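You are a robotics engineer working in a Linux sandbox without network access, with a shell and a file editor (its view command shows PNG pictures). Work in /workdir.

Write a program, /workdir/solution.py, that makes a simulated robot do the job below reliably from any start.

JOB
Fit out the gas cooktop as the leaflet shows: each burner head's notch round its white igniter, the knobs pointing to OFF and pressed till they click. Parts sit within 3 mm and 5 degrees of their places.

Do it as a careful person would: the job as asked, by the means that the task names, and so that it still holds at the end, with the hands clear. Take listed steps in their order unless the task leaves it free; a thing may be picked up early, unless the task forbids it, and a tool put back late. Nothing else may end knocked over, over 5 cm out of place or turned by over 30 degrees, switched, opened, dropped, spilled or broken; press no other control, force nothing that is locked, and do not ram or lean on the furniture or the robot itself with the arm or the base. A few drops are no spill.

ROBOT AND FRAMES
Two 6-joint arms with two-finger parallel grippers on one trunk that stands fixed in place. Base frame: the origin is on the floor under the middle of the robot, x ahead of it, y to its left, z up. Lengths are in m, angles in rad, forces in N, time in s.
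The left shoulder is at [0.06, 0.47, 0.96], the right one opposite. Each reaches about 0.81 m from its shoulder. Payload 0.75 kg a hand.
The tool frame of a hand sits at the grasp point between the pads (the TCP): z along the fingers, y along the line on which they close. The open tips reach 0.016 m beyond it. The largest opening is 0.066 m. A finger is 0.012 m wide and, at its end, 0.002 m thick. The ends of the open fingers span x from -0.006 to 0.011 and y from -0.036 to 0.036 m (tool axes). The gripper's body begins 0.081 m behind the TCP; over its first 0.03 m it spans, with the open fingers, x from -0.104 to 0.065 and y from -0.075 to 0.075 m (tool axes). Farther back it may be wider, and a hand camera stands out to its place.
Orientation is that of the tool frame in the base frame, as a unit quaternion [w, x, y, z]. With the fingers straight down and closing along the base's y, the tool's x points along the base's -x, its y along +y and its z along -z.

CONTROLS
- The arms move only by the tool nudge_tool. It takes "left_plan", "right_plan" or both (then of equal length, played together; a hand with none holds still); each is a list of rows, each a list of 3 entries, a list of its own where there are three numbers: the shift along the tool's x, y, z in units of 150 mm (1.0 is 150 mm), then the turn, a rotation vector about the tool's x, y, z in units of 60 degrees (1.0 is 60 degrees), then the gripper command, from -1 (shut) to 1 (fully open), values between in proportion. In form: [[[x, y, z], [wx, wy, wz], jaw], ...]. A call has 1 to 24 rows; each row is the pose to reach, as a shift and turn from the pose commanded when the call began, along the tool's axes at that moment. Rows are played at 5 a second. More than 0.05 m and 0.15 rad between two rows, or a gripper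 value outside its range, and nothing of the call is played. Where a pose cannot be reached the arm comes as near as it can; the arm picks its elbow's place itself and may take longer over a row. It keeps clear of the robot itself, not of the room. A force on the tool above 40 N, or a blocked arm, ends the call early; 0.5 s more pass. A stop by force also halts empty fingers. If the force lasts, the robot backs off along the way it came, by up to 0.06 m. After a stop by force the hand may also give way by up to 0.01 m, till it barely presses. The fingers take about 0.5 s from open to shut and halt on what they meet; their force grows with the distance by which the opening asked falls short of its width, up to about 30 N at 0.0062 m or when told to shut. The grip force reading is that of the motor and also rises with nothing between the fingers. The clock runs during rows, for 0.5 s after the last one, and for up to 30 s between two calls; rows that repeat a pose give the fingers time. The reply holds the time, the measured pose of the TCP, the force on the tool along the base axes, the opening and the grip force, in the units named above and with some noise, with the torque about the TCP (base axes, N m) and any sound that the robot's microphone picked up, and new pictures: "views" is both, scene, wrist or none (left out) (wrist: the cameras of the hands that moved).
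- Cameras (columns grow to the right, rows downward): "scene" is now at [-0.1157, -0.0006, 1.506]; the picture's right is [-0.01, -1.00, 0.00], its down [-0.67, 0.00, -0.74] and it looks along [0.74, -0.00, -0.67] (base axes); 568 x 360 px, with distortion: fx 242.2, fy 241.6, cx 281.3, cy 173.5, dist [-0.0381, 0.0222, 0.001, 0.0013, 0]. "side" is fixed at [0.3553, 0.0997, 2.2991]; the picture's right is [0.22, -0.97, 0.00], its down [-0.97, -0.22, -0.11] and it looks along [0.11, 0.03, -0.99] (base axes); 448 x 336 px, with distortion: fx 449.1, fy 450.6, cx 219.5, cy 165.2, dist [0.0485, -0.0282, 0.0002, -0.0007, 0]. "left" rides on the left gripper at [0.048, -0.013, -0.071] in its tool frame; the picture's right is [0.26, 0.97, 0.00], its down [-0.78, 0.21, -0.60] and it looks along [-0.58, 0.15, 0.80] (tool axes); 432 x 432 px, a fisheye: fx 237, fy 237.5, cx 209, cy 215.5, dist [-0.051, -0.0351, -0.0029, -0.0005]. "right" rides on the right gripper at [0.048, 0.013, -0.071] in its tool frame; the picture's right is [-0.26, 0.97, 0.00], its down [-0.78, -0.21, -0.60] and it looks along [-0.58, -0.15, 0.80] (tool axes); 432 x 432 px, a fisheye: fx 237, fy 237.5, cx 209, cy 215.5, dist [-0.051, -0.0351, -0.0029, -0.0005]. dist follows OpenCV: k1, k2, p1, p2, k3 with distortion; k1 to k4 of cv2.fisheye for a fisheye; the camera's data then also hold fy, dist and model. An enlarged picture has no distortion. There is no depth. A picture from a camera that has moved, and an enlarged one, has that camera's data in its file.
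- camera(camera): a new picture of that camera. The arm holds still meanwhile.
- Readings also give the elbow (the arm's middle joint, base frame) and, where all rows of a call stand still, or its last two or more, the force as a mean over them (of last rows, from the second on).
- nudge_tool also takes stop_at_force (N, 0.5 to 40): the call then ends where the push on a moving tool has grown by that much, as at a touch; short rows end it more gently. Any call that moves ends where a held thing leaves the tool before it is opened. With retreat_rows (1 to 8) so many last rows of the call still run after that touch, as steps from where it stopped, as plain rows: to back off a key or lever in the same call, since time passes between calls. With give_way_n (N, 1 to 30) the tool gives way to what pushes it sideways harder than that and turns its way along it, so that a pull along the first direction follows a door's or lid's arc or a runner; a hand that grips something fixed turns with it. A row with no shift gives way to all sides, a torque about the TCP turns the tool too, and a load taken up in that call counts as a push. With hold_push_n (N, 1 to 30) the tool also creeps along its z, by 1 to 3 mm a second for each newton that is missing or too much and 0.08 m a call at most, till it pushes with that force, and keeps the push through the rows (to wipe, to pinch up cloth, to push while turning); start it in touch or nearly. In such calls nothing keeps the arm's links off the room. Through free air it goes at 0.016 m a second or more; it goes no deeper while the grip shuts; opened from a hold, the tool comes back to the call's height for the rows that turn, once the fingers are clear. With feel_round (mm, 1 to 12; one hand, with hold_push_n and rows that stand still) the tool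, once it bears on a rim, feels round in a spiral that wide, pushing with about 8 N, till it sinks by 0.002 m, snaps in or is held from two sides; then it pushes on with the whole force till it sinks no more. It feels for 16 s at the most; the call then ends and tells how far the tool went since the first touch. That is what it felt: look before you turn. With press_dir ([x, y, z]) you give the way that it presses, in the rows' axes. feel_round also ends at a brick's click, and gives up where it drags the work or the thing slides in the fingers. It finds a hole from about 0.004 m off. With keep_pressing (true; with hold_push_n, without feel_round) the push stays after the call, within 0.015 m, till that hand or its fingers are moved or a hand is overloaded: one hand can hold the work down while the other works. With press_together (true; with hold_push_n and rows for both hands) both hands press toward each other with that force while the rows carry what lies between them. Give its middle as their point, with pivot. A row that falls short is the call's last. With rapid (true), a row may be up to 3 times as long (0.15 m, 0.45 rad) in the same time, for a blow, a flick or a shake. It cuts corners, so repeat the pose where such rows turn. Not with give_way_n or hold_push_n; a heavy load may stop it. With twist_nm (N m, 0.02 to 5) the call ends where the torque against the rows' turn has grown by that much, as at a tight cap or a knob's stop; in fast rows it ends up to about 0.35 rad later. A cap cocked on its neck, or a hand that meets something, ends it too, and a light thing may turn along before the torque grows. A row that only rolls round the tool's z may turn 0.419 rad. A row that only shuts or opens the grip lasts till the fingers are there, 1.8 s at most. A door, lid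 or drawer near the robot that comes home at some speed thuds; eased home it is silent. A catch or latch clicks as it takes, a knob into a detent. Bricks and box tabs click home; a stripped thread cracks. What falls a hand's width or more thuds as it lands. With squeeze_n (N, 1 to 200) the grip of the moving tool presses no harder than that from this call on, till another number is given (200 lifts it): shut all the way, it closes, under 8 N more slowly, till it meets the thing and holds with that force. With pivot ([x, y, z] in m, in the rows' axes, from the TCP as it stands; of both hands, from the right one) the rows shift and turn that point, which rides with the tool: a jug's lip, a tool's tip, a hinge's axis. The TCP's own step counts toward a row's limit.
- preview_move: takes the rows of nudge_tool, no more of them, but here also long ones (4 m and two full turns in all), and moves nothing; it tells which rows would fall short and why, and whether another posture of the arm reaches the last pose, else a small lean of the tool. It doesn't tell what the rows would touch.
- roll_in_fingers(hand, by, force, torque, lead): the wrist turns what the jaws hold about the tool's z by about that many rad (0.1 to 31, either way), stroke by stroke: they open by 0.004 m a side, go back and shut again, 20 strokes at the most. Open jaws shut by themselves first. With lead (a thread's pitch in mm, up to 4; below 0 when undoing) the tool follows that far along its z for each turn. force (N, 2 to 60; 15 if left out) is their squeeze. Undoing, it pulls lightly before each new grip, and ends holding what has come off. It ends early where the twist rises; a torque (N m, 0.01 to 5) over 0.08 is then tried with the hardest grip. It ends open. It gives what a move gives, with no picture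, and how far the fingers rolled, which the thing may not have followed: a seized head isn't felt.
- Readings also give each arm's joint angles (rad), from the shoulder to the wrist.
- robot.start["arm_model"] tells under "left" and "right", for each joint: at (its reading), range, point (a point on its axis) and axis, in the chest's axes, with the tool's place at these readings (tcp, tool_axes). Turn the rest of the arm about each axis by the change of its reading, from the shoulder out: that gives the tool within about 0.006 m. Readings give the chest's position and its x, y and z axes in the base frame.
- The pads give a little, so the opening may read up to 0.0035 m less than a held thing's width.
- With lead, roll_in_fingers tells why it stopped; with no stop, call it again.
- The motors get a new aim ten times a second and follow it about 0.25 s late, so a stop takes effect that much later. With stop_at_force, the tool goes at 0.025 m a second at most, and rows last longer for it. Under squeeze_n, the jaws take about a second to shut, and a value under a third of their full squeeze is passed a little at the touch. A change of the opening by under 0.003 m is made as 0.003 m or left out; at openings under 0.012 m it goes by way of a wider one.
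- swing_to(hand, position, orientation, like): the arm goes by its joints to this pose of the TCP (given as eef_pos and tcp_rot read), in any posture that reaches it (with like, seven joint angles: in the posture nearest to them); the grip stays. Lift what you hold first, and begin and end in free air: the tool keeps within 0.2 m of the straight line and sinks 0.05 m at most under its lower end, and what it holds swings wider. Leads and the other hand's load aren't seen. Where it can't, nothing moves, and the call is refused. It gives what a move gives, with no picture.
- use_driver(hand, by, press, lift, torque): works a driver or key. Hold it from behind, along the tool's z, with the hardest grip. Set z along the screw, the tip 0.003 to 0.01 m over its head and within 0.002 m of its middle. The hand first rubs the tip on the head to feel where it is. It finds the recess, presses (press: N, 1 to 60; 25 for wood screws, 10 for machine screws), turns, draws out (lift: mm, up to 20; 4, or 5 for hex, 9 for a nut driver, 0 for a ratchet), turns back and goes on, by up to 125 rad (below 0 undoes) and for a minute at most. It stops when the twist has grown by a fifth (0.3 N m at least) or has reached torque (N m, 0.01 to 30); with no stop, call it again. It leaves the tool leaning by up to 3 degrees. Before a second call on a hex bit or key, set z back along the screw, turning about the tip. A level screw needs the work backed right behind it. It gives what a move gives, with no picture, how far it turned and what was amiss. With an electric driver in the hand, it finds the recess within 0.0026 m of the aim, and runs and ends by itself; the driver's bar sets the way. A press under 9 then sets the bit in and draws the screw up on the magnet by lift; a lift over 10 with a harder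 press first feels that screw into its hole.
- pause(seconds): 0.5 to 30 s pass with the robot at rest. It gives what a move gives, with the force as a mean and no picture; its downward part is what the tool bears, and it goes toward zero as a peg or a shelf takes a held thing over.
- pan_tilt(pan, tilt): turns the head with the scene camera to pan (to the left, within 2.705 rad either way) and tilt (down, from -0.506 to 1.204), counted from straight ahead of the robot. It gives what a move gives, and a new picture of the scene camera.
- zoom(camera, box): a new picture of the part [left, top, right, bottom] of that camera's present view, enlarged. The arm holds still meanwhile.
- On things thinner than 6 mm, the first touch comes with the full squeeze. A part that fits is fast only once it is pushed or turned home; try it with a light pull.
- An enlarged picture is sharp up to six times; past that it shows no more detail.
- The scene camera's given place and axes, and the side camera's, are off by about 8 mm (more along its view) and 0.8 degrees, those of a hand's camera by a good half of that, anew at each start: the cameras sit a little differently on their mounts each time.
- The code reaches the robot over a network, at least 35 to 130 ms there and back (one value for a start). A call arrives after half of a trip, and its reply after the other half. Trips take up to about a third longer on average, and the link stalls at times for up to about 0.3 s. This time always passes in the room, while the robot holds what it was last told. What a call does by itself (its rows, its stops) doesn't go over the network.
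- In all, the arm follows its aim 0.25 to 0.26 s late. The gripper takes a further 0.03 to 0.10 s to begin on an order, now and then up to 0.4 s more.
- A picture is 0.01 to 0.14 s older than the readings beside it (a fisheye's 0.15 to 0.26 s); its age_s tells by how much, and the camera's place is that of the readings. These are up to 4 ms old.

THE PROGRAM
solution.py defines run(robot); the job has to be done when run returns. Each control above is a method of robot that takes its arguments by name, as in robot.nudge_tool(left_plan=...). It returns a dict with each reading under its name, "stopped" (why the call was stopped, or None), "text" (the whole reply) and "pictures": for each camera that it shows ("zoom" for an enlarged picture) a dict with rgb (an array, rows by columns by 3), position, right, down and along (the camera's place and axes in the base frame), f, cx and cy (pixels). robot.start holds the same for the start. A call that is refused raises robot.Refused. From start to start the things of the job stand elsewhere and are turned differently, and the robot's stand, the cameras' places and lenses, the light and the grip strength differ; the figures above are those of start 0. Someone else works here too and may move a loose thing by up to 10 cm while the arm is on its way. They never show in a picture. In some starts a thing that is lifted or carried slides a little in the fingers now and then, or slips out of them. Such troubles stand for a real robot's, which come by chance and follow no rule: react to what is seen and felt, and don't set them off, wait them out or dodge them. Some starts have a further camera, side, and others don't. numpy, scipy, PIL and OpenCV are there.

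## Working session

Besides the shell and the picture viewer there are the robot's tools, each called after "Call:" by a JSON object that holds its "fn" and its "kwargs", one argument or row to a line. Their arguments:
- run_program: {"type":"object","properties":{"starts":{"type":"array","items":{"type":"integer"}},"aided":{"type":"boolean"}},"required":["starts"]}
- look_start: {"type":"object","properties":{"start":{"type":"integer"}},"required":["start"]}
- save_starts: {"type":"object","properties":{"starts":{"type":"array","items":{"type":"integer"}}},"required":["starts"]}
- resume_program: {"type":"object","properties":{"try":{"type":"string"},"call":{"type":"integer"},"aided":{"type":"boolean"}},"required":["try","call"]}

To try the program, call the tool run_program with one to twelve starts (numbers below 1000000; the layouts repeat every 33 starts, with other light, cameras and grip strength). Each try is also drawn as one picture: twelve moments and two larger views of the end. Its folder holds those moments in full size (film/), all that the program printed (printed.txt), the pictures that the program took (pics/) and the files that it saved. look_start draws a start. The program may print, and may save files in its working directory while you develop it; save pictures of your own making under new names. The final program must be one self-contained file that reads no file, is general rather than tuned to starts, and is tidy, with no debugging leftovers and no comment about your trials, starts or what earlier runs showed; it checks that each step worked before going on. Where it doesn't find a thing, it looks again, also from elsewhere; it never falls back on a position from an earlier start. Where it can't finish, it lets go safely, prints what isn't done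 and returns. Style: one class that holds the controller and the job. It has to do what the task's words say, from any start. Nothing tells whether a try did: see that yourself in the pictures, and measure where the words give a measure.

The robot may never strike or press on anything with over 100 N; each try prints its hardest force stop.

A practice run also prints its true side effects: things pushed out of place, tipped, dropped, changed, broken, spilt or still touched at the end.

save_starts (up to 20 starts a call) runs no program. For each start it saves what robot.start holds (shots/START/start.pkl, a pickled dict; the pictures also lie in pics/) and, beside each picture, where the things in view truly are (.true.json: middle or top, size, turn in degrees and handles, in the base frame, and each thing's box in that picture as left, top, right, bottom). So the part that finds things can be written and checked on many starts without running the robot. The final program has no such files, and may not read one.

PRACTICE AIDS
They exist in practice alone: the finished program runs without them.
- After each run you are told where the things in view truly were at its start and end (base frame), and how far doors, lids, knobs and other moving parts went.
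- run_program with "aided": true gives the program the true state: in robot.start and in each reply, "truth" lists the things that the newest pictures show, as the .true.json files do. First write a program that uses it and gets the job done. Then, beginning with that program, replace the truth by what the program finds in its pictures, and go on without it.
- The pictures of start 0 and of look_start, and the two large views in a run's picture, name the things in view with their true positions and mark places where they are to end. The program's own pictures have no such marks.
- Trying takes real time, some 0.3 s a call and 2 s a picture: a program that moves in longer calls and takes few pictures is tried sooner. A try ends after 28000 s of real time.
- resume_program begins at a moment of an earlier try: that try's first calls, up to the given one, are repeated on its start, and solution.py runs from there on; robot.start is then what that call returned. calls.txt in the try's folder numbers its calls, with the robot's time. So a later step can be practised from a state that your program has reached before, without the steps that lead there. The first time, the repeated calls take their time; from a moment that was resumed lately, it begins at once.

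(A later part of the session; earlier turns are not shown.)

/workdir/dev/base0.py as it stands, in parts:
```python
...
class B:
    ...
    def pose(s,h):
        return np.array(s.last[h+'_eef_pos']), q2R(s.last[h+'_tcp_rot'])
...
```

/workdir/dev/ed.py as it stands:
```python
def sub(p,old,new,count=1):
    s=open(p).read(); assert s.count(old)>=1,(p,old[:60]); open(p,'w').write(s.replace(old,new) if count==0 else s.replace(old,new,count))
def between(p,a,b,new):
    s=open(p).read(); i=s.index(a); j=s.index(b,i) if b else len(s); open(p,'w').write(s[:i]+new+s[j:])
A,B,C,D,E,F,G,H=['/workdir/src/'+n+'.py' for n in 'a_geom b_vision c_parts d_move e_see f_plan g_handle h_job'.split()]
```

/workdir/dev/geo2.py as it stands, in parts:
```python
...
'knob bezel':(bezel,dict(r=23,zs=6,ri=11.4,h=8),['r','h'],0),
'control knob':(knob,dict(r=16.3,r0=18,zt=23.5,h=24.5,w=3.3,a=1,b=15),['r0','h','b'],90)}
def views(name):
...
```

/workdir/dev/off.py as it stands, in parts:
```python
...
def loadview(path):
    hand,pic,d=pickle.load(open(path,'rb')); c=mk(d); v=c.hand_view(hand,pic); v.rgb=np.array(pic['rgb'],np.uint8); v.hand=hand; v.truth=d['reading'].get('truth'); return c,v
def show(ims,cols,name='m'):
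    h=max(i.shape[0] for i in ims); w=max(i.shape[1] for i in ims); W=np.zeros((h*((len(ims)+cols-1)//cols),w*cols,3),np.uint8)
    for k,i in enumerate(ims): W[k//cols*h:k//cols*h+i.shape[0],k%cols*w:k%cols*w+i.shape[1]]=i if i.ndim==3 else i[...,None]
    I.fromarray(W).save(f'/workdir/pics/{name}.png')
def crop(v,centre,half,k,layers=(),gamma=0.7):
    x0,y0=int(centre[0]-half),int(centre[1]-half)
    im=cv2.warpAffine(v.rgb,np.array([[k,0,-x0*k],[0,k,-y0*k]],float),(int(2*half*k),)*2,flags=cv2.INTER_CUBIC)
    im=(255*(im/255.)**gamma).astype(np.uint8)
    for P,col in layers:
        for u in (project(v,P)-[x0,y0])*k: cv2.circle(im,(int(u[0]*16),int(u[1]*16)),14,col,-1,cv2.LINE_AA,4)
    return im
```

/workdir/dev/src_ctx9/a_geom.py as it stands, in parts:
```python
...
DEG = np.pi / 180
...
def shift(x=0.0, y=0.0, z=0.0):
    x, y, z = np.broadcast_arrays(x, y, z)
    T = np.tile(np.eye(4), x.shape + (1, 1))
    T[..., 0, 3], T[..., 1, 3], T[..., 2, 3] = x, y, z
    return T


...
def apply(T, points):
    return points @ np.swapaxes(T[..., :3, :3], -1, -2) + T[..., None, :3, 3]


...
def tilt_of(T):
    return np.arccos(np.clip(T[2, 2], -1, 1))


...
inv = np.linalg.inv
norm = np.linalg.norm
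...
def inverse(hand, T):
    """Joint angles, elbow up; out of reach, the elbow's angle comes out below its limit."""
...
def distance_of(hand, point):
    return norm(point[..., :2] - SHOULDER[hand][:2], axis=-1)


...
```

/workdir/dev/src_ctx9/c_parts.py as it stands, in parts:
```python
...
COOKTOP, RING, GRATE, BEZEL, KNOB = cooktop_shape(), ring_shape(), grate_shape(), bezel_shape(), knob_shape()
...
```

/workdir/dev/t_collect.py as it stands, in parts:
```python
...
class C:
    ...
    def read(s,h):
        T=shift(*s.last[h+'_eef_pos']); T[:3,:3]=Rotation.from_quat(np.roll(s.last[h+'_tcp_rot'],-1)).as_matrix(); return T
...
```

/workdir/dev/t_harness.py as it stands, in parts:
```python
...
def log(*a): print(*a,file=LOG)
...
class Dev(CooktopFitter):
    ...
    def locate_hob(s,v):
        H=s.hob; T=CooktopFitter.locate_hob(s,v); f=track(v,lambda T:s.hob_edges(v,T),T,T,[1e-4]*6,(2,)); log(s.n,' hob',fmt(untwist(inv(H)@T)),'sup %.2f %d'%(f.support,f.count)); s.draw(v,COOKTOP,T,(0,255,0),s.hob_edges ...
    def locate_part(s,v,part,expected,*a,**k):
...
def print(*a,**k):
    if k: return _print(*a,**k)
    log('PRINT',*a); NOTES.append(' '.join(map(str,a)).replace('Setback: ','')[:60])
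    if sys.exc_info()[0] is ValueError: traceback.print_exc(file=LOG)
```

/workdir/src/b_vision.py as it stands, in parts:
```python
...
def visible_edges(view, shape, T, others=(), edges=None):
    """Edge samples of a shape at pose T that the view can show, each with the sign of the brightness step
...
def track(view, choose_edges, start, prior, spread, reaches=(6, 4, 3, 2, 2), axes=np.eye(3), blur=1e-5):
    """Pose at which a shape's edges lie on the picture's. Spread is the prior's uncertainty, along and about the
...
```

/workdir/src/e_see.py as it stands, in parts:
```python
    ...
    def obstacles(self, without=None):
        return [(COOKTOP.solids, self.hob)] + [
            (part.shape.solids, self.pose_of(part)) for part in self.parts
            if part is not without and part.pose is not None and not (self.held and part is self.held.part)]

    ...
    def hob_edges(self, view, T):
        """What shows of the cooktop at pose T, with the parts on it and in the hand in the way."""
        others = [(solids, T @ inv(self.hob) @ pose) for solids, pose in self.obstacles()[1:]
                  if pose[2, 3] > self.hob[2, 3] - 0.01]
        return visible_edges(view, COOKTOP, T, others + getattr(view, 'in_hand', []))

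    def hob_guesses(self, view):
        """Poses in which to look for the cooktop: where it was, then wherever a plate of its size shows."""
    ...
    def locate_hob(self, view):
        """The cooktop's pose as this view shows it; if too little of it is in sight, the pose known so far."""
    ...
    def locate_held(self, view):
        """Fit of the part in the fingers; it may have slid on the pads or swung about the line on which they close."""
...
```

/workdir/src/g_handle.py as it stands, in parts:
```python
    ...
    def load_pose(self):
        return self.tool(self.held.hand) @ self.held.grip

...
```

```bash
cd /workdir; for f in runs/03[79]_start*/log.txt runs/04[01]_start*/log.txt; do grep "INSERT knob" $f | sed -E 's/^[0-9]+ INSERT knob //; s/\| [^]]*\]/]/; s/tilt [0-9]+ //' | tr '\n' ';' | sed "s#^#${f:5:11} #"; echo; done | grep -v '^$'; cat runs/03[79]_start*/log.txt runs/04[01]_start*/log.txt | grep INSERT | sed -E 's/^[0-9]+ INSERT //; s/ \[.*//' | sort | uniq -c; grep -n "MARK" runs/041_start18/log.txt | tail -12; grep -rn "feel_round" dev/*.py | head
```

```text
037_start3/ True [3.3 0.8 -5.8 ] TRUE (-0.2 -0.4 0.5 yaw 0);True [0.8 1.0 -0.7 ] TRUE (0.1 -0.3 0.5 yaw 0);
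037_start4/ True [-2.6 0.0 -0.6 ] TRUE (-0.7 0.2 0.5 yaw -1);True [-2.0 0.3 0.1 ] TRUE (0.0 0.3 0.5 yaw 0);
037_start7/ True [0.5 -0.1 -0.1 ] TRUE (-0.0 0.3 0.5 yaw 0);True [0.6 -0.4 1.9 ] TRUE (-0.4 0.2 0.5 yaw -1);
040_start10 True [1.7 -0.6 -2.1 ] TRUE (0.4 0.2 0.5 yaw 1);True [1.1 0.9 -3.1 ] TRUE (-0.4 0.9 0.5 yaw -1);
040_start6/ True [0.2 0.3 0.1 ] TRUE (-0.4 -0.2 0.5 yaw 0);False [0.6 -0.2 12.3 ] TRUE (-0.0 -0.3 12.5 yaw 0);True [0.1 0.3 0.5 ] TRUE (-1.0 -0.2 0.5 yaw 0);
040_start8/ False [0.5 -0.9 12.5 ] TRUE (1.0 -1.7 12.5 yaw 0);True [0.7 1.5 -1.1 ] TRUE (-0.0 1.3 0.5 yaw 0);True [1.0 -1.5 -0.8 ] TRUE (-0.5 1.2 0.5 yaw -1);
041_start13 False [1.8 -1.5 12.8 ] TRUE (2.0 -4.0 12.5 yaw 1);False [-0.7 0.1 13.0 ] TRUE (-1.2 -2.3 12.5 yaw 1);False [0.6 0.6 12.6 ] TRUE (0.7 -1.1 12.5 yaw 1);False [1.0 -0.4 12.9 ] TRUE (0.9 -3.1 13.5 yaw 1);True [0.8 -0.1 -0.0 ] TRUE (0.6 -0.1 0.5 yaw 0);True [0.9 -0.0 -0.7 ] TRUE (0.0 -0.7 0.5 yaw 0);
041_start14 True [0.9 0.5 -0.2 ] TRUE (-0.4 -0.2 0.5 yaw 1);False [0.3 -0.7 12.0 ] TRUE (-1.0 -0.8 12.5 yaw 0);True [0.6 -0.3 0.1 ] TRUE (-1.1 0.2 0.5 yaw 0);
041_start15 False [0.2 -0.5 11.7 ] TRUE (0.7 -1.1 12.5 yaw 0);True [0.5 0.3 -0.2 ] TRUE (-0.4 -0.2 0.5 yaw 1);True [0.6 -0.3 -0.2 ] TRUE (1.0 -0.6 0.5 yaw 1);
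041_start18 False [0.6 -0.1 12.6 ] TRUE (0.4 -1.2 13.5 yaw 0);False [-0.8 -0.2 12.5 ] TRUE (-1.5 -1.7 12.5 yaw 0);False [1.8 -0.9 12.3 ] TRUE (0.6 -2.2 12.5 yaw 0);False [1.2 0.1 11.9 ] TRUE (0.4 -1.2 12.5 yaw 0);False [1.5 -0.5 12.4 ] TRUE (1.6 -2.0 12.5 yaw 1);True [0.6 1.5 -0.8 ] TRUE (0.2 -0.3 0.5 yaw 1);True [0.6 0.1 -0.5 ] TRUE (0.3 0.5 0.5 yaw 0);
041_start19 False [0.5 -0.6 12.1 ] TRUE (0.6 -0.1 12.5 yaw 0);True [1.3 -0.3 0.6 ] TRUE (0.6 -0.1 1.5 yaw 0);True [0.2 -0.5 -0.3 ] TRUE (-1.1 0.2 0.5 yaw 0);
     23 bezel True
     34 drip ring True
      1 grate False
     24 grate True
     14 knob False
     22 knob True
     16 large burner cap True
      2 large burner head False
     18 large burner head True
      1 small burner cap False
     15 small burner cap True
      7 small burner head False
     19 small burner head True
252:=== MARK 319  t 531.6 cpu 40
272:=== MARK 345  t 570.8 cpu 41
293:=== MARK 366  t 600.1 cpu 42
314:=== MARK 387  t 632.0 cpu 43
366:=== MARK 446 over t 706.3 cpu 48
379:=== MARK 455  t 727.3 cpu 50
412:=== MARK 489  t 769.3 cpu 51
436:=== MARK 517  t 806.3 cpu 52
438:=== MARK 530 over t 833.6 cpu 56
439:=== MARK 530  t 833.6 cpu 56
452:=== MARK 539  t 854.3 cpu 58
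453:=== MARK 539  t 854.3 cpu 58
```

```bash
cd /workdir; grep -l "feel_round" runs/*/calls.txt | head; f=$(grep -l "feel_round" runs/*/calls.txt | head -1); grep "feel_round" $f | cut -c1-400 | head -3; d=$(dirname $f); grep -h -i -A3 "felt\|feel" $d/log.txt $d/printed.txt | cut -c1-420 | head -30; cat dev/t_c.py
```

```text
MAX_MOVES=3
def run(robot):
    s=Dev(robot)
    try:
        s.skip=s.resume() and not s.held; s.reviewed=not s.held; s.work()
        s.scene_view(); log('END',[s.true_error(p) for p in s.parts])
    except Exception as e: traceback.print_exc(file=LOG); NOTES.append('EXC '+repr(e)[:80])
    _print(NOTES)dirname: missing operand
Try 'dirname --help' for more information.
grep: /log.txt: No such file or directory
grep: /printed.txt: No such file or directory
```

```bash
cd /workdir; grep -l -i "feel\|spiral" runs/*/*.txt | head; grep -h -i "feel\|spiral\|first touch" runs/0[12]*/log.txt runs/0[12]*/printed.txt 2>/dev/null | cut -c1-500 | head; head -3 runs/041_start18/calls.txt | cut -c1-200; grep -h "TEXT" runs/04*/log.txt runs/03*/log.txt | sed -E 's/^[0-9]+ TEXT //; s/[0-9.-]+/N/g' | sort | uniq -c | sort -rn | head -20 | cut -c1-330
```

```text
94 TEXT the left tool went since the first touch: [-0.0082, 0.0005, -0.0043]
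105 TEXT the left tool went since the first touch: [-0.0107, -0.0038, -0.0063] / stopped in row 2 (left hand): it sank and bears again, or is held from two sides; the commanded pose is now the measured one
115 TEXT the left tool went since the first touch: [-0.0028, 0.0008, 0.002]
126 TEXT the left tool went since the first touch: [-0.0037, 0.0011, 0.001]
1 2.3 s swing_to
2 4.1 s swing_to
3 5.3 s pan_tilt
     32 stops so far: N, the hardest at N N
     28 heard: snap
      5 stopped in row N (left hand): the held thing left the tool; the commanded pose is now the measured one
      4 stops so far: N, the hardest at N N / stopped in row N (left hand): the force on the tool passed its limit at N N (the readings are from after the stop); the commanded pose is now the measured one
      2 stops so far: N, the hardest at N N / stopped in row N (right hand): the force on the tool passed its limit at N N (the readings are from after the stop); the commanded pose is now the measured one
      1 heard: thud, thud
      1 heard: thud
```

```bash
cd /workdir; cat > /tmp/v7.py <<'EOF'
exec(open('/workdir/dev/off.py').read())
ims=[]
for p in sys.argv[1:]:
    r,n=p.split(':'); c,v=loadview(f'runs/{r}/view_{n}.pkl'); L=[]
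    if c.held:
        f=c.locate_held(v); L=[(apply(f.pose,visible_edges(v,c.held.part.shape,f.pose)[:,:3]),(255,0,255))]
    H=c.locate_hob(v); L.append((apply(H,c.hob_edges(v,H)[:,:3]),(0,255,0)))
    for q in c.parts:
        if q.fitted and q.shape is BEZEL: L.append((apply(H@q.pose,visible_edges(v,BEZEL,H@q.pose,v.in_hand)[:,:3]),(255,0,0)))
    ims.append(crop(v,(216,170),190,2,L))
show(ims,2)
EOF
timeout 100 python3 /tmp/v7.py 041_start13:421 041_start18:400 041_start18:407 041_start19:$(grep -B6 "INSERT knob" runs/041_start19/log.txt | grep " held" | head -1 | cut -d' ' -f1)
```

```text
(no output)
```

View /workdir/pics/m.png

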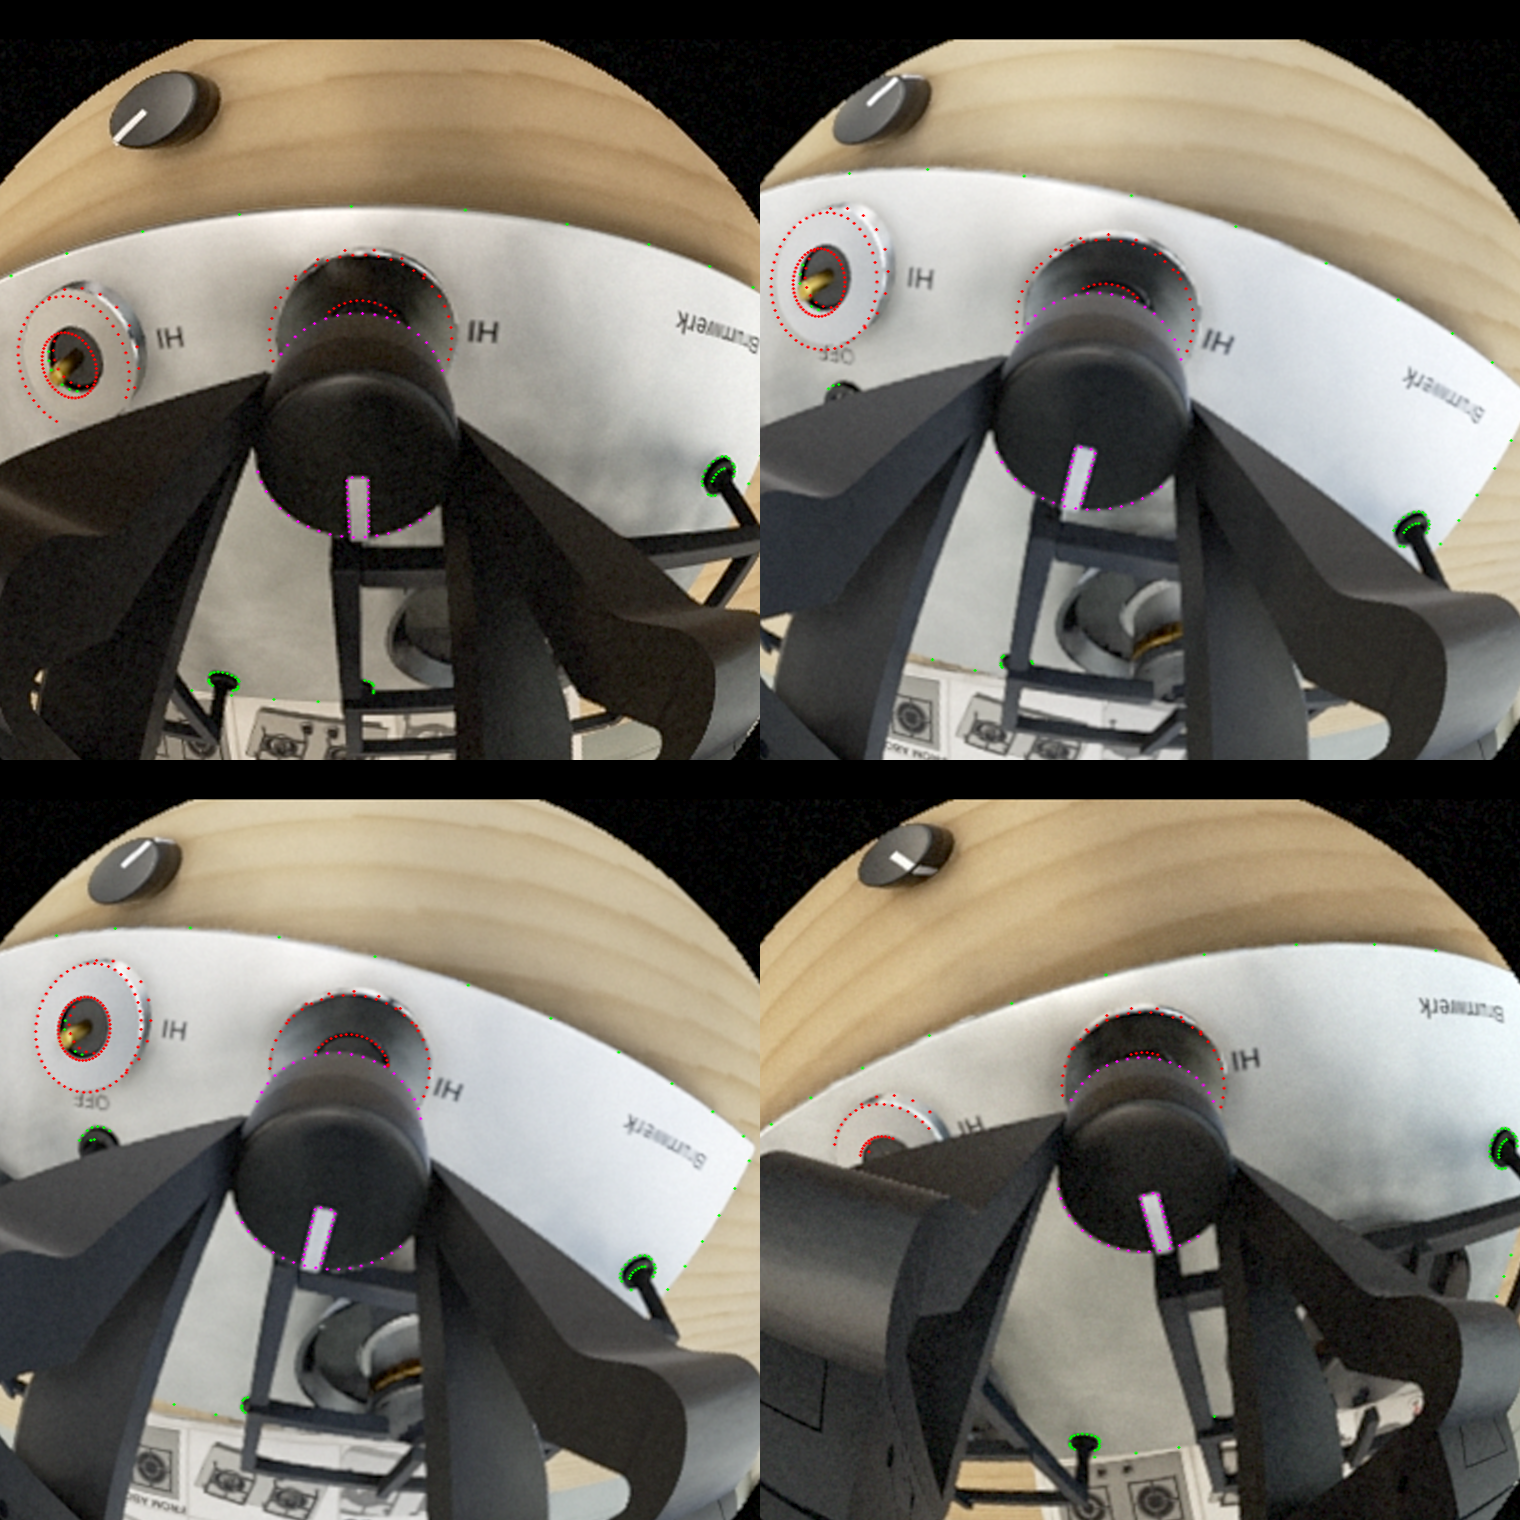

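```bash
cd /workdir; cat > /tmp/v8.py <<'EOF'
exec(open('/workdir/dev/off.py').read())
import re
res={}
for f in sorted(glob.glob('runs/04[01]_start*/log.txt')+glob.glob('runs/037_start*/log.txt')):
    L=open(f).read().split('\n'); last=None
    for l in L:
        if ' held [' in l: last=int(l.split()[0])
        if 'INSERT knob' in l:
            c,v=loadview(f.replace('log.txt',f'view_{last}.pkl')); c.locate_held(v); part=c.held.part
            H=c.locate_hob(v); fit=track(v,lambda T:c.hob_edges(v,T),H,H,[1e-4]*6,(2,))
            tb=[t for t in v.truth if 'bezel' in t['name']]; tk=min([t for t in v.truth if 'control knob' in t['name']],key=lambda t:-t['centre'][2])
            P=c.load_pose(); k=(P@shift(z=0.012))[:3,3]; stem=(c.hob@part.place)[:3,3]; b=min(tb,key=lambda t:norm(np.array(t['centre'])-stem))
            err=((np.array(tk['centre'])-b['centre'])-(k-stem))[:2]*1e3
            res[(f,last)]=err; print(f[5:16],last,l.split()[3],'true-believed',err.round(1),'sup %.2f %d'%(fit.support,fit.count),'z %.1f tilt %.1f'%((H[2,3]-c.hob[2,3])*1e3,tilt_of(H)/DEG))
E=np.array(list(res.values())); print(E.mean(0),E.std(0))
EOF
timeout 200 python3 /tmp/v8.py > /tmp/before.txt
cat > /tmp/e3.py <<'EOF'
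exec(open('/workdir/dev/ed.py').read())
between(E,'    def hob_edges(self, view, T):','    def hob_guesses(','''    def hob_edges(self, view, T):
        """What shows of the cooktop at pose T, with the parts on it and in the hand in the way.
        A fitted bezel stands in for the boss that it surrounds."""
        others = [(solids, T @ inv(self.hob) @ pose) for solids, pose in self.obstacles()[1:]
                  if pose[2, 3] > self.hob[2, 3] - 0.01] + getattr(view, 'in_hand', [])
        edges = visible_edges(view, COOKTOP, T, others)
        for part in self.parts:
            if part.fitted and part.shape is BEZEL:
                place = shift(*part.place[:3, 3])
                rims = visible_edges(view, BEZEL, T @ place, [other for other in others if other[0] is not BEZEL.solids])
                rims[:, :3] += place[:3, 3]
                edges = np.vstack([edges[norm(edges[:, :2] - place[:2, 3], axis=1) > 0.012], rims])
        return edges

''')
EOF
python3 /tmp/e3.py; timeout 200 python3 /tmp/v8.py > /tmp/after.txt; paste /tmp/before.txt <(cut -d' ' -f4- /tmp/after.txt); tail -1 /tmp/after.txt
```

```text
037_start3/ 358 True true-believed [-0.6 -0.3] sup 0.74 35 z -1.4 tilt 0.1	true-believed [-0.5 -0.1] sup 0.67 140 z -0.9 tilt 0.1
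037_start3/ 386 True true-believed [-0.9 -1. ] sup 0.83 55 z -0.3 tilt 0.2	true-believed [-0.3 -0.2] sup 0.65 93 z -0.3 tilt 0.2
037_start4/ 346 True true-believed [-1.  0.] sup 0.64 37 z -0.0 tilt 0.2	true-believed [-0.1  0.2] sup 0.62 145 z 0.6 tilt 0.1
037_start4/ 377 True true-believed [-1.8  0. ] sup 0.74 26 z -0.1 tilt 0.2	true-believed [-1.2 -0.2] sup 0.66 100 z 0.5 tilt 0.3
037_start7/ 382 True true-believed [ 0.3 -0.1] sup 0.75 46 z -0.2 tilt 0.1	true-believed [-0.3 -0.1] sup 0.80 147 z 0.4 tilt 0.2
037_start7/ 408 True true-believed [-0.1  1.1] sup 0.73 33 z 1.1 tilt 0.1	true-believed [0.1 0.7] sup 0.76 129 z 0.8 tilt 0.2
040_start10 548 True true-believed [0.2 1.3] sup 0.78 52 z 0.1 tilt 0.1	true-believed [0.2 1.1] sup 0.71 126 z -0.5 tilt 0.4
040_start10 577 True true-believed [ 0.7 -0.9] sup 0.88 57 z -0.4 tilt 0.4	true-believed [ 0.4 -0.1] sup 0.71 103 z -0.3 tilt 0.2
040_start6/ 480 True true-believed [0.5 0.6] sup 0.86 60 z -1.0 tilt 0.3	true-believed [0.3 0.4] sup 0.76 144 z -1.0 tilt 0.2
040_start6/ 510 False true-believed [ 0.1 -0.6] sup 0.48 10 z 0.0 tilt 0.0	true-believed [-0.2 -0.4] sup 0.73 73 z -1.1 tilt 0.1
040_start6/ 519 True true-believed [-0.4 -0.4] sup 0.44 8 z 0.0 tilt 0.0	true-believed [-0.6 -0.5] sup 0.75 72 z -1.6 tilt 0.2
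040_start8/ 480 False true-believed [ 0.6 -3.5] sup 0.79 53 z -1.0 tilt 0.4	true-believed [ 0.3 -1. ] sup 0.73 162 z -1.2 tilt 0.3
040_start8/ 492 True true-believed [ 0.5 -3. ] sup 0.80 55 z 0.0 tilt 0.4	true-believed [ 0.2 -0.9] sup 0.72 162 z -0.2 tilt 0.2
040_start8/ 518 True true-believed [-1.4  0.7] sup 0.80 35 z -1.3 tilt 0.2	true-believed [-1.7  0.1] sup 0.60 82 z -0.5 tilt 0.1
041_start13 421 False true-believed [-0.7 -1.7] sup 0.86 63 z 0.5 tilt 0.5	true-believed [-0.5  0.1] sup 0.74 163 z -0.5 tilt 0.3
041_start13 431 False true-believed [-0.1 -2. ] sup 0.88 63 z 0.7 tilt 0.5	true-believed [ 0.1 -0.3] sup 0.74 166 z -0.3 tilt 0.3
041_start13 439 False true-believed [-0.7 -2.4] sup 0.86 63 z 0.9 tilt 0.4	true-believed [-0.5 -0.9] sup 0.74 164 z -0.2 tilt 0.4
041_start13 450 False true-believed [-0.2 -2.2] sup 0.90 63 z 0.7 tilt 0.5	true-believed [-0.  -0.6] sup 0.77 178 z -0.4 tilt 0.3
041_start13 494 True true-believed [-0.9 -0.2] sup 0.81 52 z 0.3 tilt 0.1	true-believed [-0.8 -0.4] sup 0.73 117 z -0.1 tilt 0.3
041_start13 520 True true-believed [-1.   0.4] sup 0.80 45 z -0.6 tilt 0.4	true-believed [-1.1  0.9] sup 0.72 98 z -0.5 tilt 0.3
041_start14 456 True true-believed [-0.1 -0.1] sup 0.85 53 z -0.1 tilt 0.1	true-believed [-0.   0.3] sup 0.81 115 z -0.2 tilt 0.0
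041_start14 482 False true-believed [-0.8  1. ] sup 0.75 35 z -0.5 tilt 0.2	true-believed [-0.6  0.5] sup 0.76 91 z -0.1 tilt 0.3
041_start14 491 True true-believed [-1.2  0.1] sup 0.80 36 z -0.6 tilt 0.1	true-believed [-1.1 -0.4] sup 0.72 95 z -0.1 tilt 0.2
041_start15 393 False true-believed [-0.9 -0.9] sup 0.75 32 z -1.3 tilt 0.2	true-believed [-1.2 -0.2] sup 0.67 130 z -0.4 tilt 0.1
041_start15 402 True true-believed [-1.1  0. ] sup 0.66 27 z -0.6 tilt 0.1	true-believed [-1.2  0.3] sup 0.71 137 z -0.0 tilt 0.1
041_start15 430 True true-believed [-0.5  0.2] sup 0.77 33 z -0.9 tilt 0.2	true-believed [-0.9 -0.7] sup 0.59 71 z 0.1 tilt 0.1
041_start18 400 False true-believed [ 0.6 -1.6] sup 0.87 47 z 1.1 tilt 0.3	true-believed [ 0.5 -0. ] sup 0.76 162 z 0.2 tilt 0.1
041_start18 409 False true-believed [ 0.  -2.1] sup 0.85 44 z 1.4 tilt 0.3	true-believed [ 0.  -0.6] sup 0.83 173 z 0.1 tilt 0.2
041_start18 417 False true-believed [ 0.3 -1.7] sup 0.86 49 z 1.1 tilt 0.3	true-believed [ 0.4 -0.2] sup 0.78 172 z 0.0 tilt 0.1
041_start18 426 False true-believed [ 0.1 -2.1] sup 0.81 46 z 1.2 tilt 0.3	true-believed [ 0.1 -0.7] sup 0.76 165 z 0.0 tilt 0.2
041_start18 468 False true-believed [ 0.8 -2.5] sup 0.86 62 z 0.8 tilt 0.6	true-believed [ 1.  -0.7] sup 0.78 161 z 0.1 tilt 0.2
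041_start18 476 True true-believed [ 0.6 -2.2] sup 0.89 63 z 0.4 tilt 0.6	true-believed [ 0.5 -0.6] sup 0.78 166 z -0.2 tilt 0.2
041_start18 502 True true-believed [0.1 0.5] sup 0.71 27 z -0.8 tilt 0.2	true-believed [-0.  -0.1] sup 0.76 87 z -0.4 tilt 0.2
041_start19 418 False true-believed [ 0.6 -0.9] sup 0.88 58 z 0.3 tilt 0.1	true-believed [ 0.8 -0.3] sup 0.78 112 z 0.1 tilt 0.0
041_start19 427 True true-believed [ 0.2 -0.9] sup 0.85 55 z -0.1 tilt 0.1	true-believed [ 0.4 -0.3] sup 0.78 117 z -0.3 tilt 0.1
041_start19 450 True true-believed [-0.9  0.6] sup 0.81 35 z -0.8 tilt 0.1	true-believed [-0.6  0. ] sup 0.70 85 z -0.3 tilt 0.2
[-0.25 -0.74] [0.67 1.23]	0.49]
[-0.22 -0.17] [0.63 0.49]
```

```bash
cd /workdir; for f in runs/03[6-9]_start*/log.txt runs/04[01]_start*/log.txt; do awk -v f=${f:5:11} '/^PLAN/{if(s~/False/)print s; s=f" "$3" "$5" "$6" "$8":"} /INSERT.*(head|cap)/{l=$0; sub(/.*(head|cap) /,"",l); sub(/\| [^]]*\]/,"]",l); s=s" "l";"} END{if(s~/False/)print s}' $f; done | cut -c1-420; grep -n "small burner head" runs/041_start14/log.txt | cut -c1-160;  grep -B3 -A3 "fingers missed" runs/041_start19/log.txt | cut -c1-200
```

```text
036_start16 large head right 40: False [2.3 0.9 8.7 ] TRUE (-1.9 -0.8 10.0 tilt 2 yaw -1); True [-0.6 -1.9 0.2 ] TRUE (1.5 0.4 1.0 tilt 0 yaw -1);
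036_start16 small cap left 9: False [1.2 -0.7 4.0 ] TRUE (-1.5 1.1 -0.0 tilt 0 yaw 0); True [-0.6 0.5 0.9 ] TRUE (-0.8 -0.1 -0.0 tilt 1 yaw 0);
036_start4/ small cap left 9: False [0.9 -1.6 5.2 ] TRUE (-1.0 1.5 6.0 tilt 1 yaw 0); False [0.7 -0.7 5.9 ] TRUE (-1.0 0.5 6.0 tilt 2 yaw 0); False [1.3 -2.3 5.4 ] TRUE (-1.0 1.5 6.0 tilt 3 yaw 0); False [1.5 -2.6 5.5 ] TRUE (-1.0 1.5 6.0 tilt 3 yaw 0);
036_start4/ small cap left 0: False [-0.2 -1.4 4.4 ] TRUE (2.9 -0.6 8.0 tilt 12 yaw 0); False [-0.4 1.0 4.9 ] TRUE (4.9 -0.6 6.0 tilt 16 yaw 0);
036_start7/ small head left 30: False [-2.9 1.8 8.9 ] TRUE (2.8 -0.8 9.0 tilt 3 yaw -1); True [0.6 -0.9 1.3 ] TRUE (-0.1 0.4 1.0 tilt 0 yaw 0);
037_start17 small head left 35: False [-1.6 1.0 8.7 ] TRUE (1.9 -0.8 9.0 tilt 4 yaw 0); True [-0.6 0.7 1.9 ] TRUE (0.8 0.1 2.0 tilt 4 yaw 0);
037_start3/ small head left 35: False [-1.9 1.2 8.6 ] TRUE (2.8 -0.9 9.0 tilt 3 yaw 0); True [0.6 -0.3 0.4 ] TRUE (0.7 -0.2 0.0 tilt 0 yaw 0);
038_start17 small cap left 35: False [4.6 2.1 4.1 ] TRUE (-49.2 18.3 -12.0 tilt 154 yaw 0);
040_start10 small head left 30: False [-2.0 1.6 8.9 ] TRUE (3.1 -1.5 10.0 tilt 2 yaw 1); True [0.5 -0.6 -0.1 ] TRUE (1.1 -0.5 0.0 tilt 1 yaw 0);
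040_start2/ large head left 0: False [-1.2 1.0 8.0 ] TRUE (2.1 -2.0 9.0 tilt 0 yaw 0); True [0.5 -0.4 0.3 ] TRUE (0.1 0.1 1.0 tilt 0 yaw 6);
040_start2/ large head left 9: False [-1.9 0.8 7.3 ] TRUE (1.1 -0.9 8.0 tilt 1 yaw 4); True [0.9 0.0 -0.1 ] TRUE (0.1 -0.9 0.0 tilt 0 yaw 3);
040_start8/ small head left 24: False [-1.9 1.4 8.5 ] TRUE (1.1 -1.5 9.0 tilt 1 yaw 0); True [-0.2 -0.2 0.3 ] TRUE (-0.9 -0.5 0.0 tilt 0 yaw -1);
041_start13 small head left 30: False [-1.9 1.5 7.7 ] TRUE (1.0 -1.0 8.0 tilt 3 yaw 0); True [-0.3 -0.1 0.2 ] TRUE (0.0 1.0 1.0 tilt 1 yaw -2);
041_start14 small cap left 35: False [2.7 0.2 4.2 ] TRUE (0.7 -1.1 3.0 tilt 2 yaw 0); True [-1.0 0.0 -0.7 ] TRUE (-0.3 0.9 3.0 tilt 1 yaw 0);
041_start15 small head left 30: False [-2.5 1.4 7.4 ] TRUE (1.3 -0.2 8.0 tilt 1 yaw 2); True [1.7 -0.5 1.4 ] TRUE (-0.7 0.6 1.0 tilt 2 yaw 1);
041_start19 small head left 35: False [-0.2 0.8 8.0 ] TRUE (0.9 -1.1 8.0 tilt 1 yaw 0); True [0.7 -0.3 1.1 ] TRUE (-1.1 -0.0 1.0 tilt 0 yaw -1);
92:PLAN 3 small burner head left lean 35 cost 5.7 seat [401.6 426.1 741.2] [646.8  94.7 793.1]
93:134  part small burner head [-0.8 -0.7 0.2 | -0.0 0.0 1.6] sup 0.91 191
96:137  part small burner head [0.3 0.3 -0.4 | 0.1 -0.1 0.0] sup 0.85 170
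116:157 INSERT small burner head True [-1.0 0.2 0.8 | 0.2 0.3 0.1] TRUE (1.0 0.0 0.0 tilt 1 yaw -4)
119:162  part small burner head [0.2 -0.0 0.1 | 0.0 0.1 -4.2] sup 0.91 190
120:162 INSPECT small burner head BAD [-0.2 0.0 0.1 | -0.0 -0.0 -4.2] TRUE (1.0 0.0 0.0 tilt 0 yaw -4)
122:PLAN 3 small burner head left lean 35 cost 6.0 seat [649.1  94.2 793.2] [648.9  94.2 793.1]
124:164  part small burner head [0.2 -0.1 0.0 | -0.0 0.0 -4.1] sup 0.87 183
125:164 INSPECT small burner head BAD [-0.2 0.1 0.0 | 0.0 -0.0 -4.1] TRUE (1.0 0.0 0.0 tilt 0 yaw -4)
126:165  part small burner head [-0.1 -0.0 0.4 | -0.0 0.0 -0.1] sup 0.86 180
128:167  part small burner head [-0.5 -0.4 -0.3 | 0.0 0.0 -0.1] sup 0.89 178
142:181 INSERT small burner head True [-0.6 0.0 -0.0 | 0.1 0.2 0.1] TRUE (0.0 0.0 0.0 tilt 0 yaw 0)
145:186  part small burner head [-0.7 0.4 0.0 | -0.0 0.0 -0.0] sup 0.88 185
146:186 INSPECT small burner head ok [0.7 -0.4 0.0 | 0.0 -0.0 -0.0] TRUE (0.0 0.0 0.0 tilt 0 yaw 0)
116    miss [-0.9  3.7 -2. ] F [-6.4, 13.5, 4.0]
117    miss [ 0.5  1.6 -0.7] F [-6.6, 14.9, 4.0]
118    miss [-0.1 -1.   1.9] F [-5.9, 11.8, 4.6]
PRINT Setback: the fingers missed the large burner head
126 SURVEY [0.0 0.4 0.0 | 0.0 0.0 -0.1] missing []
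=== MARK 126 over t 234.8 cpu 31
129  hob [0.3 0.1 0.1 | 0.1 -0.0 0.0] sup 0.97 117
```

```bash
cd /workdir; cat > /tmp/v9.py <<'EOF'
import glob,re,pickle
for f in sorted(glob.glob('runs/03[6-9]_start*/log.txt')+glob.glob('runs/04[01]_start*/log.txt')):
    L=open(f).read().split('\n')
    for size in('large','small'):
        h=None; out=None; ins=[]
        for l in L:
            m=re.match(rf'(\d+) INSPECT {size} burner head ok .*TRUE .*yaw (-?\d+)',l)
            if m: h=m[2]; ins=[]
            m=re.match(rf'(\d+) INSERT {size} burner cap (\w+) \[\S+ \S+ (\S+)',l)
            if m: ins.append(m[2][0]+m[3])
            m=re.match(rf'(\d+) INSPECT {size} burner cap ok',l)
            if m and h is not None and out is None:
                tr=pickle.load(open(f.replace('log.txt',f'view_{m[1]}.pkl'),'rb'))[2]['reading']['truth']
                t=[t for t in tr if t['name']==size+' burner head']; hb=[t for t in tr if t['name']=='gas cooktop']
                if t and hb: out=(t[0]['yaw']-hb[0]['yaw']+180)%360-180; print(f[5:16],size,h,'->',out,ins)
EOF
timeout 200 python3 /tmp/v9.py | awk '{printf "%s | ", $0; if(NR%3==0)print ""}'; sed -n '/PLAN 5 small burner cap/,/INSPECT small burner cap/p' runs/041_start14/log.txt | cut -c1-150 | tail -24
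```

```text
036_start1/ large 1 -> 1.0 ['T0.2'] | 036_start1/ small 0 -> -1.0 ['T3.4'] | 036_start16 large -1 -> 0.0 ['T0.4'] | 
036_start16 small 1 -> -1.0 ['F4.0', 'T0.9'] | 036_start3/ large 1 -> 0.0 ['T3.0'] | 036_start5/ large 0 -> -1.0 ['T2.4'] | 
036_start5/ small 0 -> 1.0 ['T1.5'] | 036_start7/ large 0 -> -1.0 ['T3.0'] | 036_start7/ small 0 -> -1.0 ['T1.8'] | 
037_start12 large 0 -> 0.0 ['T1.7'] | 037_start12 small 0 -> 0.0 ['T2.0'] | 037_start17 large 0 -> 0.0 ['T-0.1'] | 
037_start17 small 0 -> 1.0 ['T0.8'] | 037_start3/ large 0 -> 1.0 ['T0.3'] | 037_start3/ small 0 -> 0.0 ['T2.1'] | 
037_start4/ large 1 -> 1.0 ['T0.2'] | 037_start4/ small 1 -> 0.0 ['T2.0'] | 037_start7/ large 3 -> 3.0 ['T0.5'] | 
037_start7/ small 0 -> 0.0 ['T1.5'] | 040_start10 large 1 -> 0.0 ['T2.3'] | 040_start10 small 0 -> 1.0 ['T-0.3'] | 
040_start2/ large 3 -> 3.0 ['T2.4'] | 040_start2/ small 0 -> 0.0 ['T1.4'] | 040_start6/ large 0 -> -2.0 ['T1.2'] | 
040_start6/ small -2 -> -2.0 ['T1.7'] | 040_start8/ large 0 -> -1.0 ['T2.2'] | 040_start8/ small -1 -> -1.0 ['T3.1'] | 
040_start9/ large 0 -> 0.0 ['T0.6'] | 041_start13 large 0 -> 0.0 ['T2.3'] | 041_start13 small -3 -> -2.0 ['T0.4'] | 
041_start14 large 1 -> 1.0 ['T0.5'] | 041_start14 small 0 -> -3.0 ['F4.2', 'T-0.7'] | 041_start15 large 0 -> 0.0 ['T0.3'] | 
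041_start15 small 1 -> 0.0 ['T2.0'] | 041_start18 large 0 -> 0.0 ['T0.5'] | 041_start18 small 0 -> -1.0 ['T1.9'] | 
041_start19 large -1 -> -1.0 ['T0.6'] | 041_start19 small -1 -> -1.0 ['T3.1'] | 041_start49 large -2 -> -1.0 ['T1.0'] | 
041_start49 small 2 -> -66.0 ['T-1.9'] | 228 INSERT small burner cap False [2.7 0.2 4.2 | 0.2 -0.6 0.0] TRUE (0.7 -1.1 3.0 tilt 2 yaw 0)
229  relax [2.5, 0.6, 6.7] -> [-3.8, 1.9, 1.0] [-0.0 -0.1 -0.0 | 0.3 -0.2 0.1]
232  held [0.0 -0.1 0.0 | -0.0 -0.9 0.0] sup 0.73 46 tilt 1.6 op 0.049
232  hob [0.2 0.4 0.5 | 0.1 -0.1 -0.0] sup 0.93 52
233    miss [-1.4  0.7 -6. ] F [-8.4, 7.4, 2.6]
234    miss [-0.1 -1.  -2.5] F [1.5, 0.1, 3.0]
235  held [3.2 0.1 6.8 | -0.4 -7.5 1.0] sup 0.47 36 tilt 7.4 op 0.049
235  hob [0.0 -0.6 0.3 | 0.1 -0.2 0.1] sup 0.93 56
236    miss [-1.9  0.7 -5.8] F [16.1, -10.4, -6.0]
237    miss [ 3.  -3.2 19.5] F [2.4, -0.4, 0.5]
238    miss [-0.4  0.8 11.1] F [1.7, 0.2, -0.2]
239    miss [-0.7 -0.3 15.3] F [-4.3, 5.0, 1.0]
240    miss [-2.9  2.1 -3.2] F [11.8, -8.7, -3.4]
241    miss [-2.4  1.1 -2.7] F [-3.4, 3.0, -4.0]
242    miss [ 0.4 -0.8 10.6] F [-9.1, 7.4, 1.2]
243    miss [-0.4 -0.1 -4.1] F [4.4, -2.3, -4.5]
244    miss [ 3.3 -1.9 11.3] F [-1.6, 3.1, 2.6]
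245    miss [0.9 0.4 5.8] F [-1.2, 1.2, 0.4]
246  lower [-0.4 1.2 15.8 | -0.1 0.1 0.2] -> [-0.8 0.5 -0.7 | -0.2 -0.1 0.1] F [-12.7, 9.8, 0.7]
246 INSERT small burner cap True [-1.0 0.0 -0.7 | -0.2 -0.2 0.1] TRUE (-0.3 0.9 3.0 tilt 1 yaw 0)
247  relax [-12.7, 9.8, 0.7] -> [-10.6, 7.1, 0.5] [-0.2 0.0 2.5 | 0.1 0.2 0.0]
251  hob [0.0 -0.1 0.2 | 0.1 -0.1 0.1] sup 0.93 123
251  part small burner cap [1.1 -0.7 0.2 | -0.0 0.0 -0.0] sup 0.84 76
251 INSPECT small burner cap ok [1.3 -0.1 0.2 | -0.0 0.0 -0.0] TRUE (0.7 -1.1 -0.0 tilt 0 yaw 0)
```

```bash
cd /workdir; sed -n '/PLAN 5 small burner cap/,/INSERT small burner cap/p' runs/041_start14/log.txt | cut -c1-150 | head -24; cat > /tmp/v10.py <<'EOF'
exec(open('/workdir/dev/off.py').read())
ims=[]
for n in (232,235):
    c,v=loadview(f'runs/041_start14/view_{n}.pkl'); print(n,c.reading['left_joint angles'],inverse('left',c.target['left']),inverse('left',c.command['left']),distance_of('left',c.load_pose()[:3,3]))
    P=c.load_pose(); f=c.locate_held(v); sh=c.held.part.shape
    print([(t['centre'],t['tilt']) for t in v.truth if 'small burner cap' in t['name']],P[:3,3]*1e3,f.pose[:3,3]*1e3)
    ims.append(crop(v,(216,200),130,2.8,[(apply(P,visible_edges(v,sh,P)[:,:3]),(0,255,0)),(apply(f.pose,visible_edges(v,sh,f.pose)[:,:3]),(255,0,255))],0.55))
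show(ims,2)
EOF
timeout 100 python3 /tmp/v10.py
```

```text
PLAN 5 small burner cap left lean 35 cost 5.6 seat [415.9  45.9 740.9] [646.   94.  811.1]
210  part small burner cap [3.6 -1.4 -0.2 | 0.1 -0.1 0.0] sup 0.66 60
211    miss [ 0.9 -0.3  0.9] F [-4.8, 8.0, 4.5]
212  part small burner cap [0.0 -0.2 -0.3 | 0.1 -0.2 0.0] sup 0.66 59
213    miss [ 1.9 -1.9  1.9] F [-2.3, 6.3, 3.6]
214    miss [ 0.4  0.6 -0.5] F [-3.0, 8.8, 5.1]
217  held [-1.2 0.3 -1.2 | 0.1 0.4 -0.2] sup 0.75 49 tilt 1.2 op 0.049
217 LIFTED grip vs plan [-0.8 0.3 -1.9 | -0.1 0.7 -0.0]
219  held [0.7 0.1 -0.6 | -0.1 0.8 0.4] sup 0.70 45 tilt 1.2 op 0.049
219  hob [1.6 0.7 0.7 | 0.0 -0.0 -0.2] sup 0.91 55
220    miss [-0.9 -0.3 -4.9] F [-0.8, 1.4, 1.6]
221    miss [-2.3  0.4  0.3] F [0.5, -0.4, 2.6]
222    miss [-2.6  1.1 -5.6] F [-14.3, 10.5, 0.6]
223    miss [ 0.1  1.5 -2.3] F [-6.9, 6.6, 1.9]
224  held [0.2 -0.1 -0.5 | -0.0 0.3 0.0] sup 0.69 44 tilt 0.6 op 0.049
224  hob [0.2 0.2 0.0 | 0.1 -0.1 -0.0] sup 0.95 58
225    miss [ 0.4  0.3 -3.8] F [4.2, -1.9, 2.4]
226    miss [-0.2  0.2 -1.8] F [1.3, -0.3, 2.9]
227  lower [-0.2 0.2 8.2 | 0.4 0.3 0.2] -> [1.6 -0.8 3.9 | 0.1 -0.4 0.1] F [0.5, -0.3, 4.1]
228 INSERT small burner cap False [2.7 0.2 4.2 | 0.2 -0.6 0.0] TRUE (0.7 -1.1 3.0 tilt 2 yaw 0)
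232 [0.613, 0.99, 0.0, 0.805, -0.126, 0.684, 0.101] [-0.58  0.98  0.8   0.05  0.7  -0.08] [-0.61  0.94  0.78  0.12  0.69 -0.09] 0.6994814539093639
[([0.648, 0.091, 0.837], 2)] [649.36  93.26 832.11] [649.32  93.17 832.06]
235 [0.609, 1.012, 0.0, 0.77, -0.11, 0.726, 0.08] [-0.57  0.99  0.78  0.03  0.73 -0.07] [-0.61  0.99  0.78  0.11  0.71 -0.09] 0.697506137081177
[([0.647, 0.092, 0.826], 1)] [647.53  94.07 825.59] [648.75  93.45 818.2 ]
```

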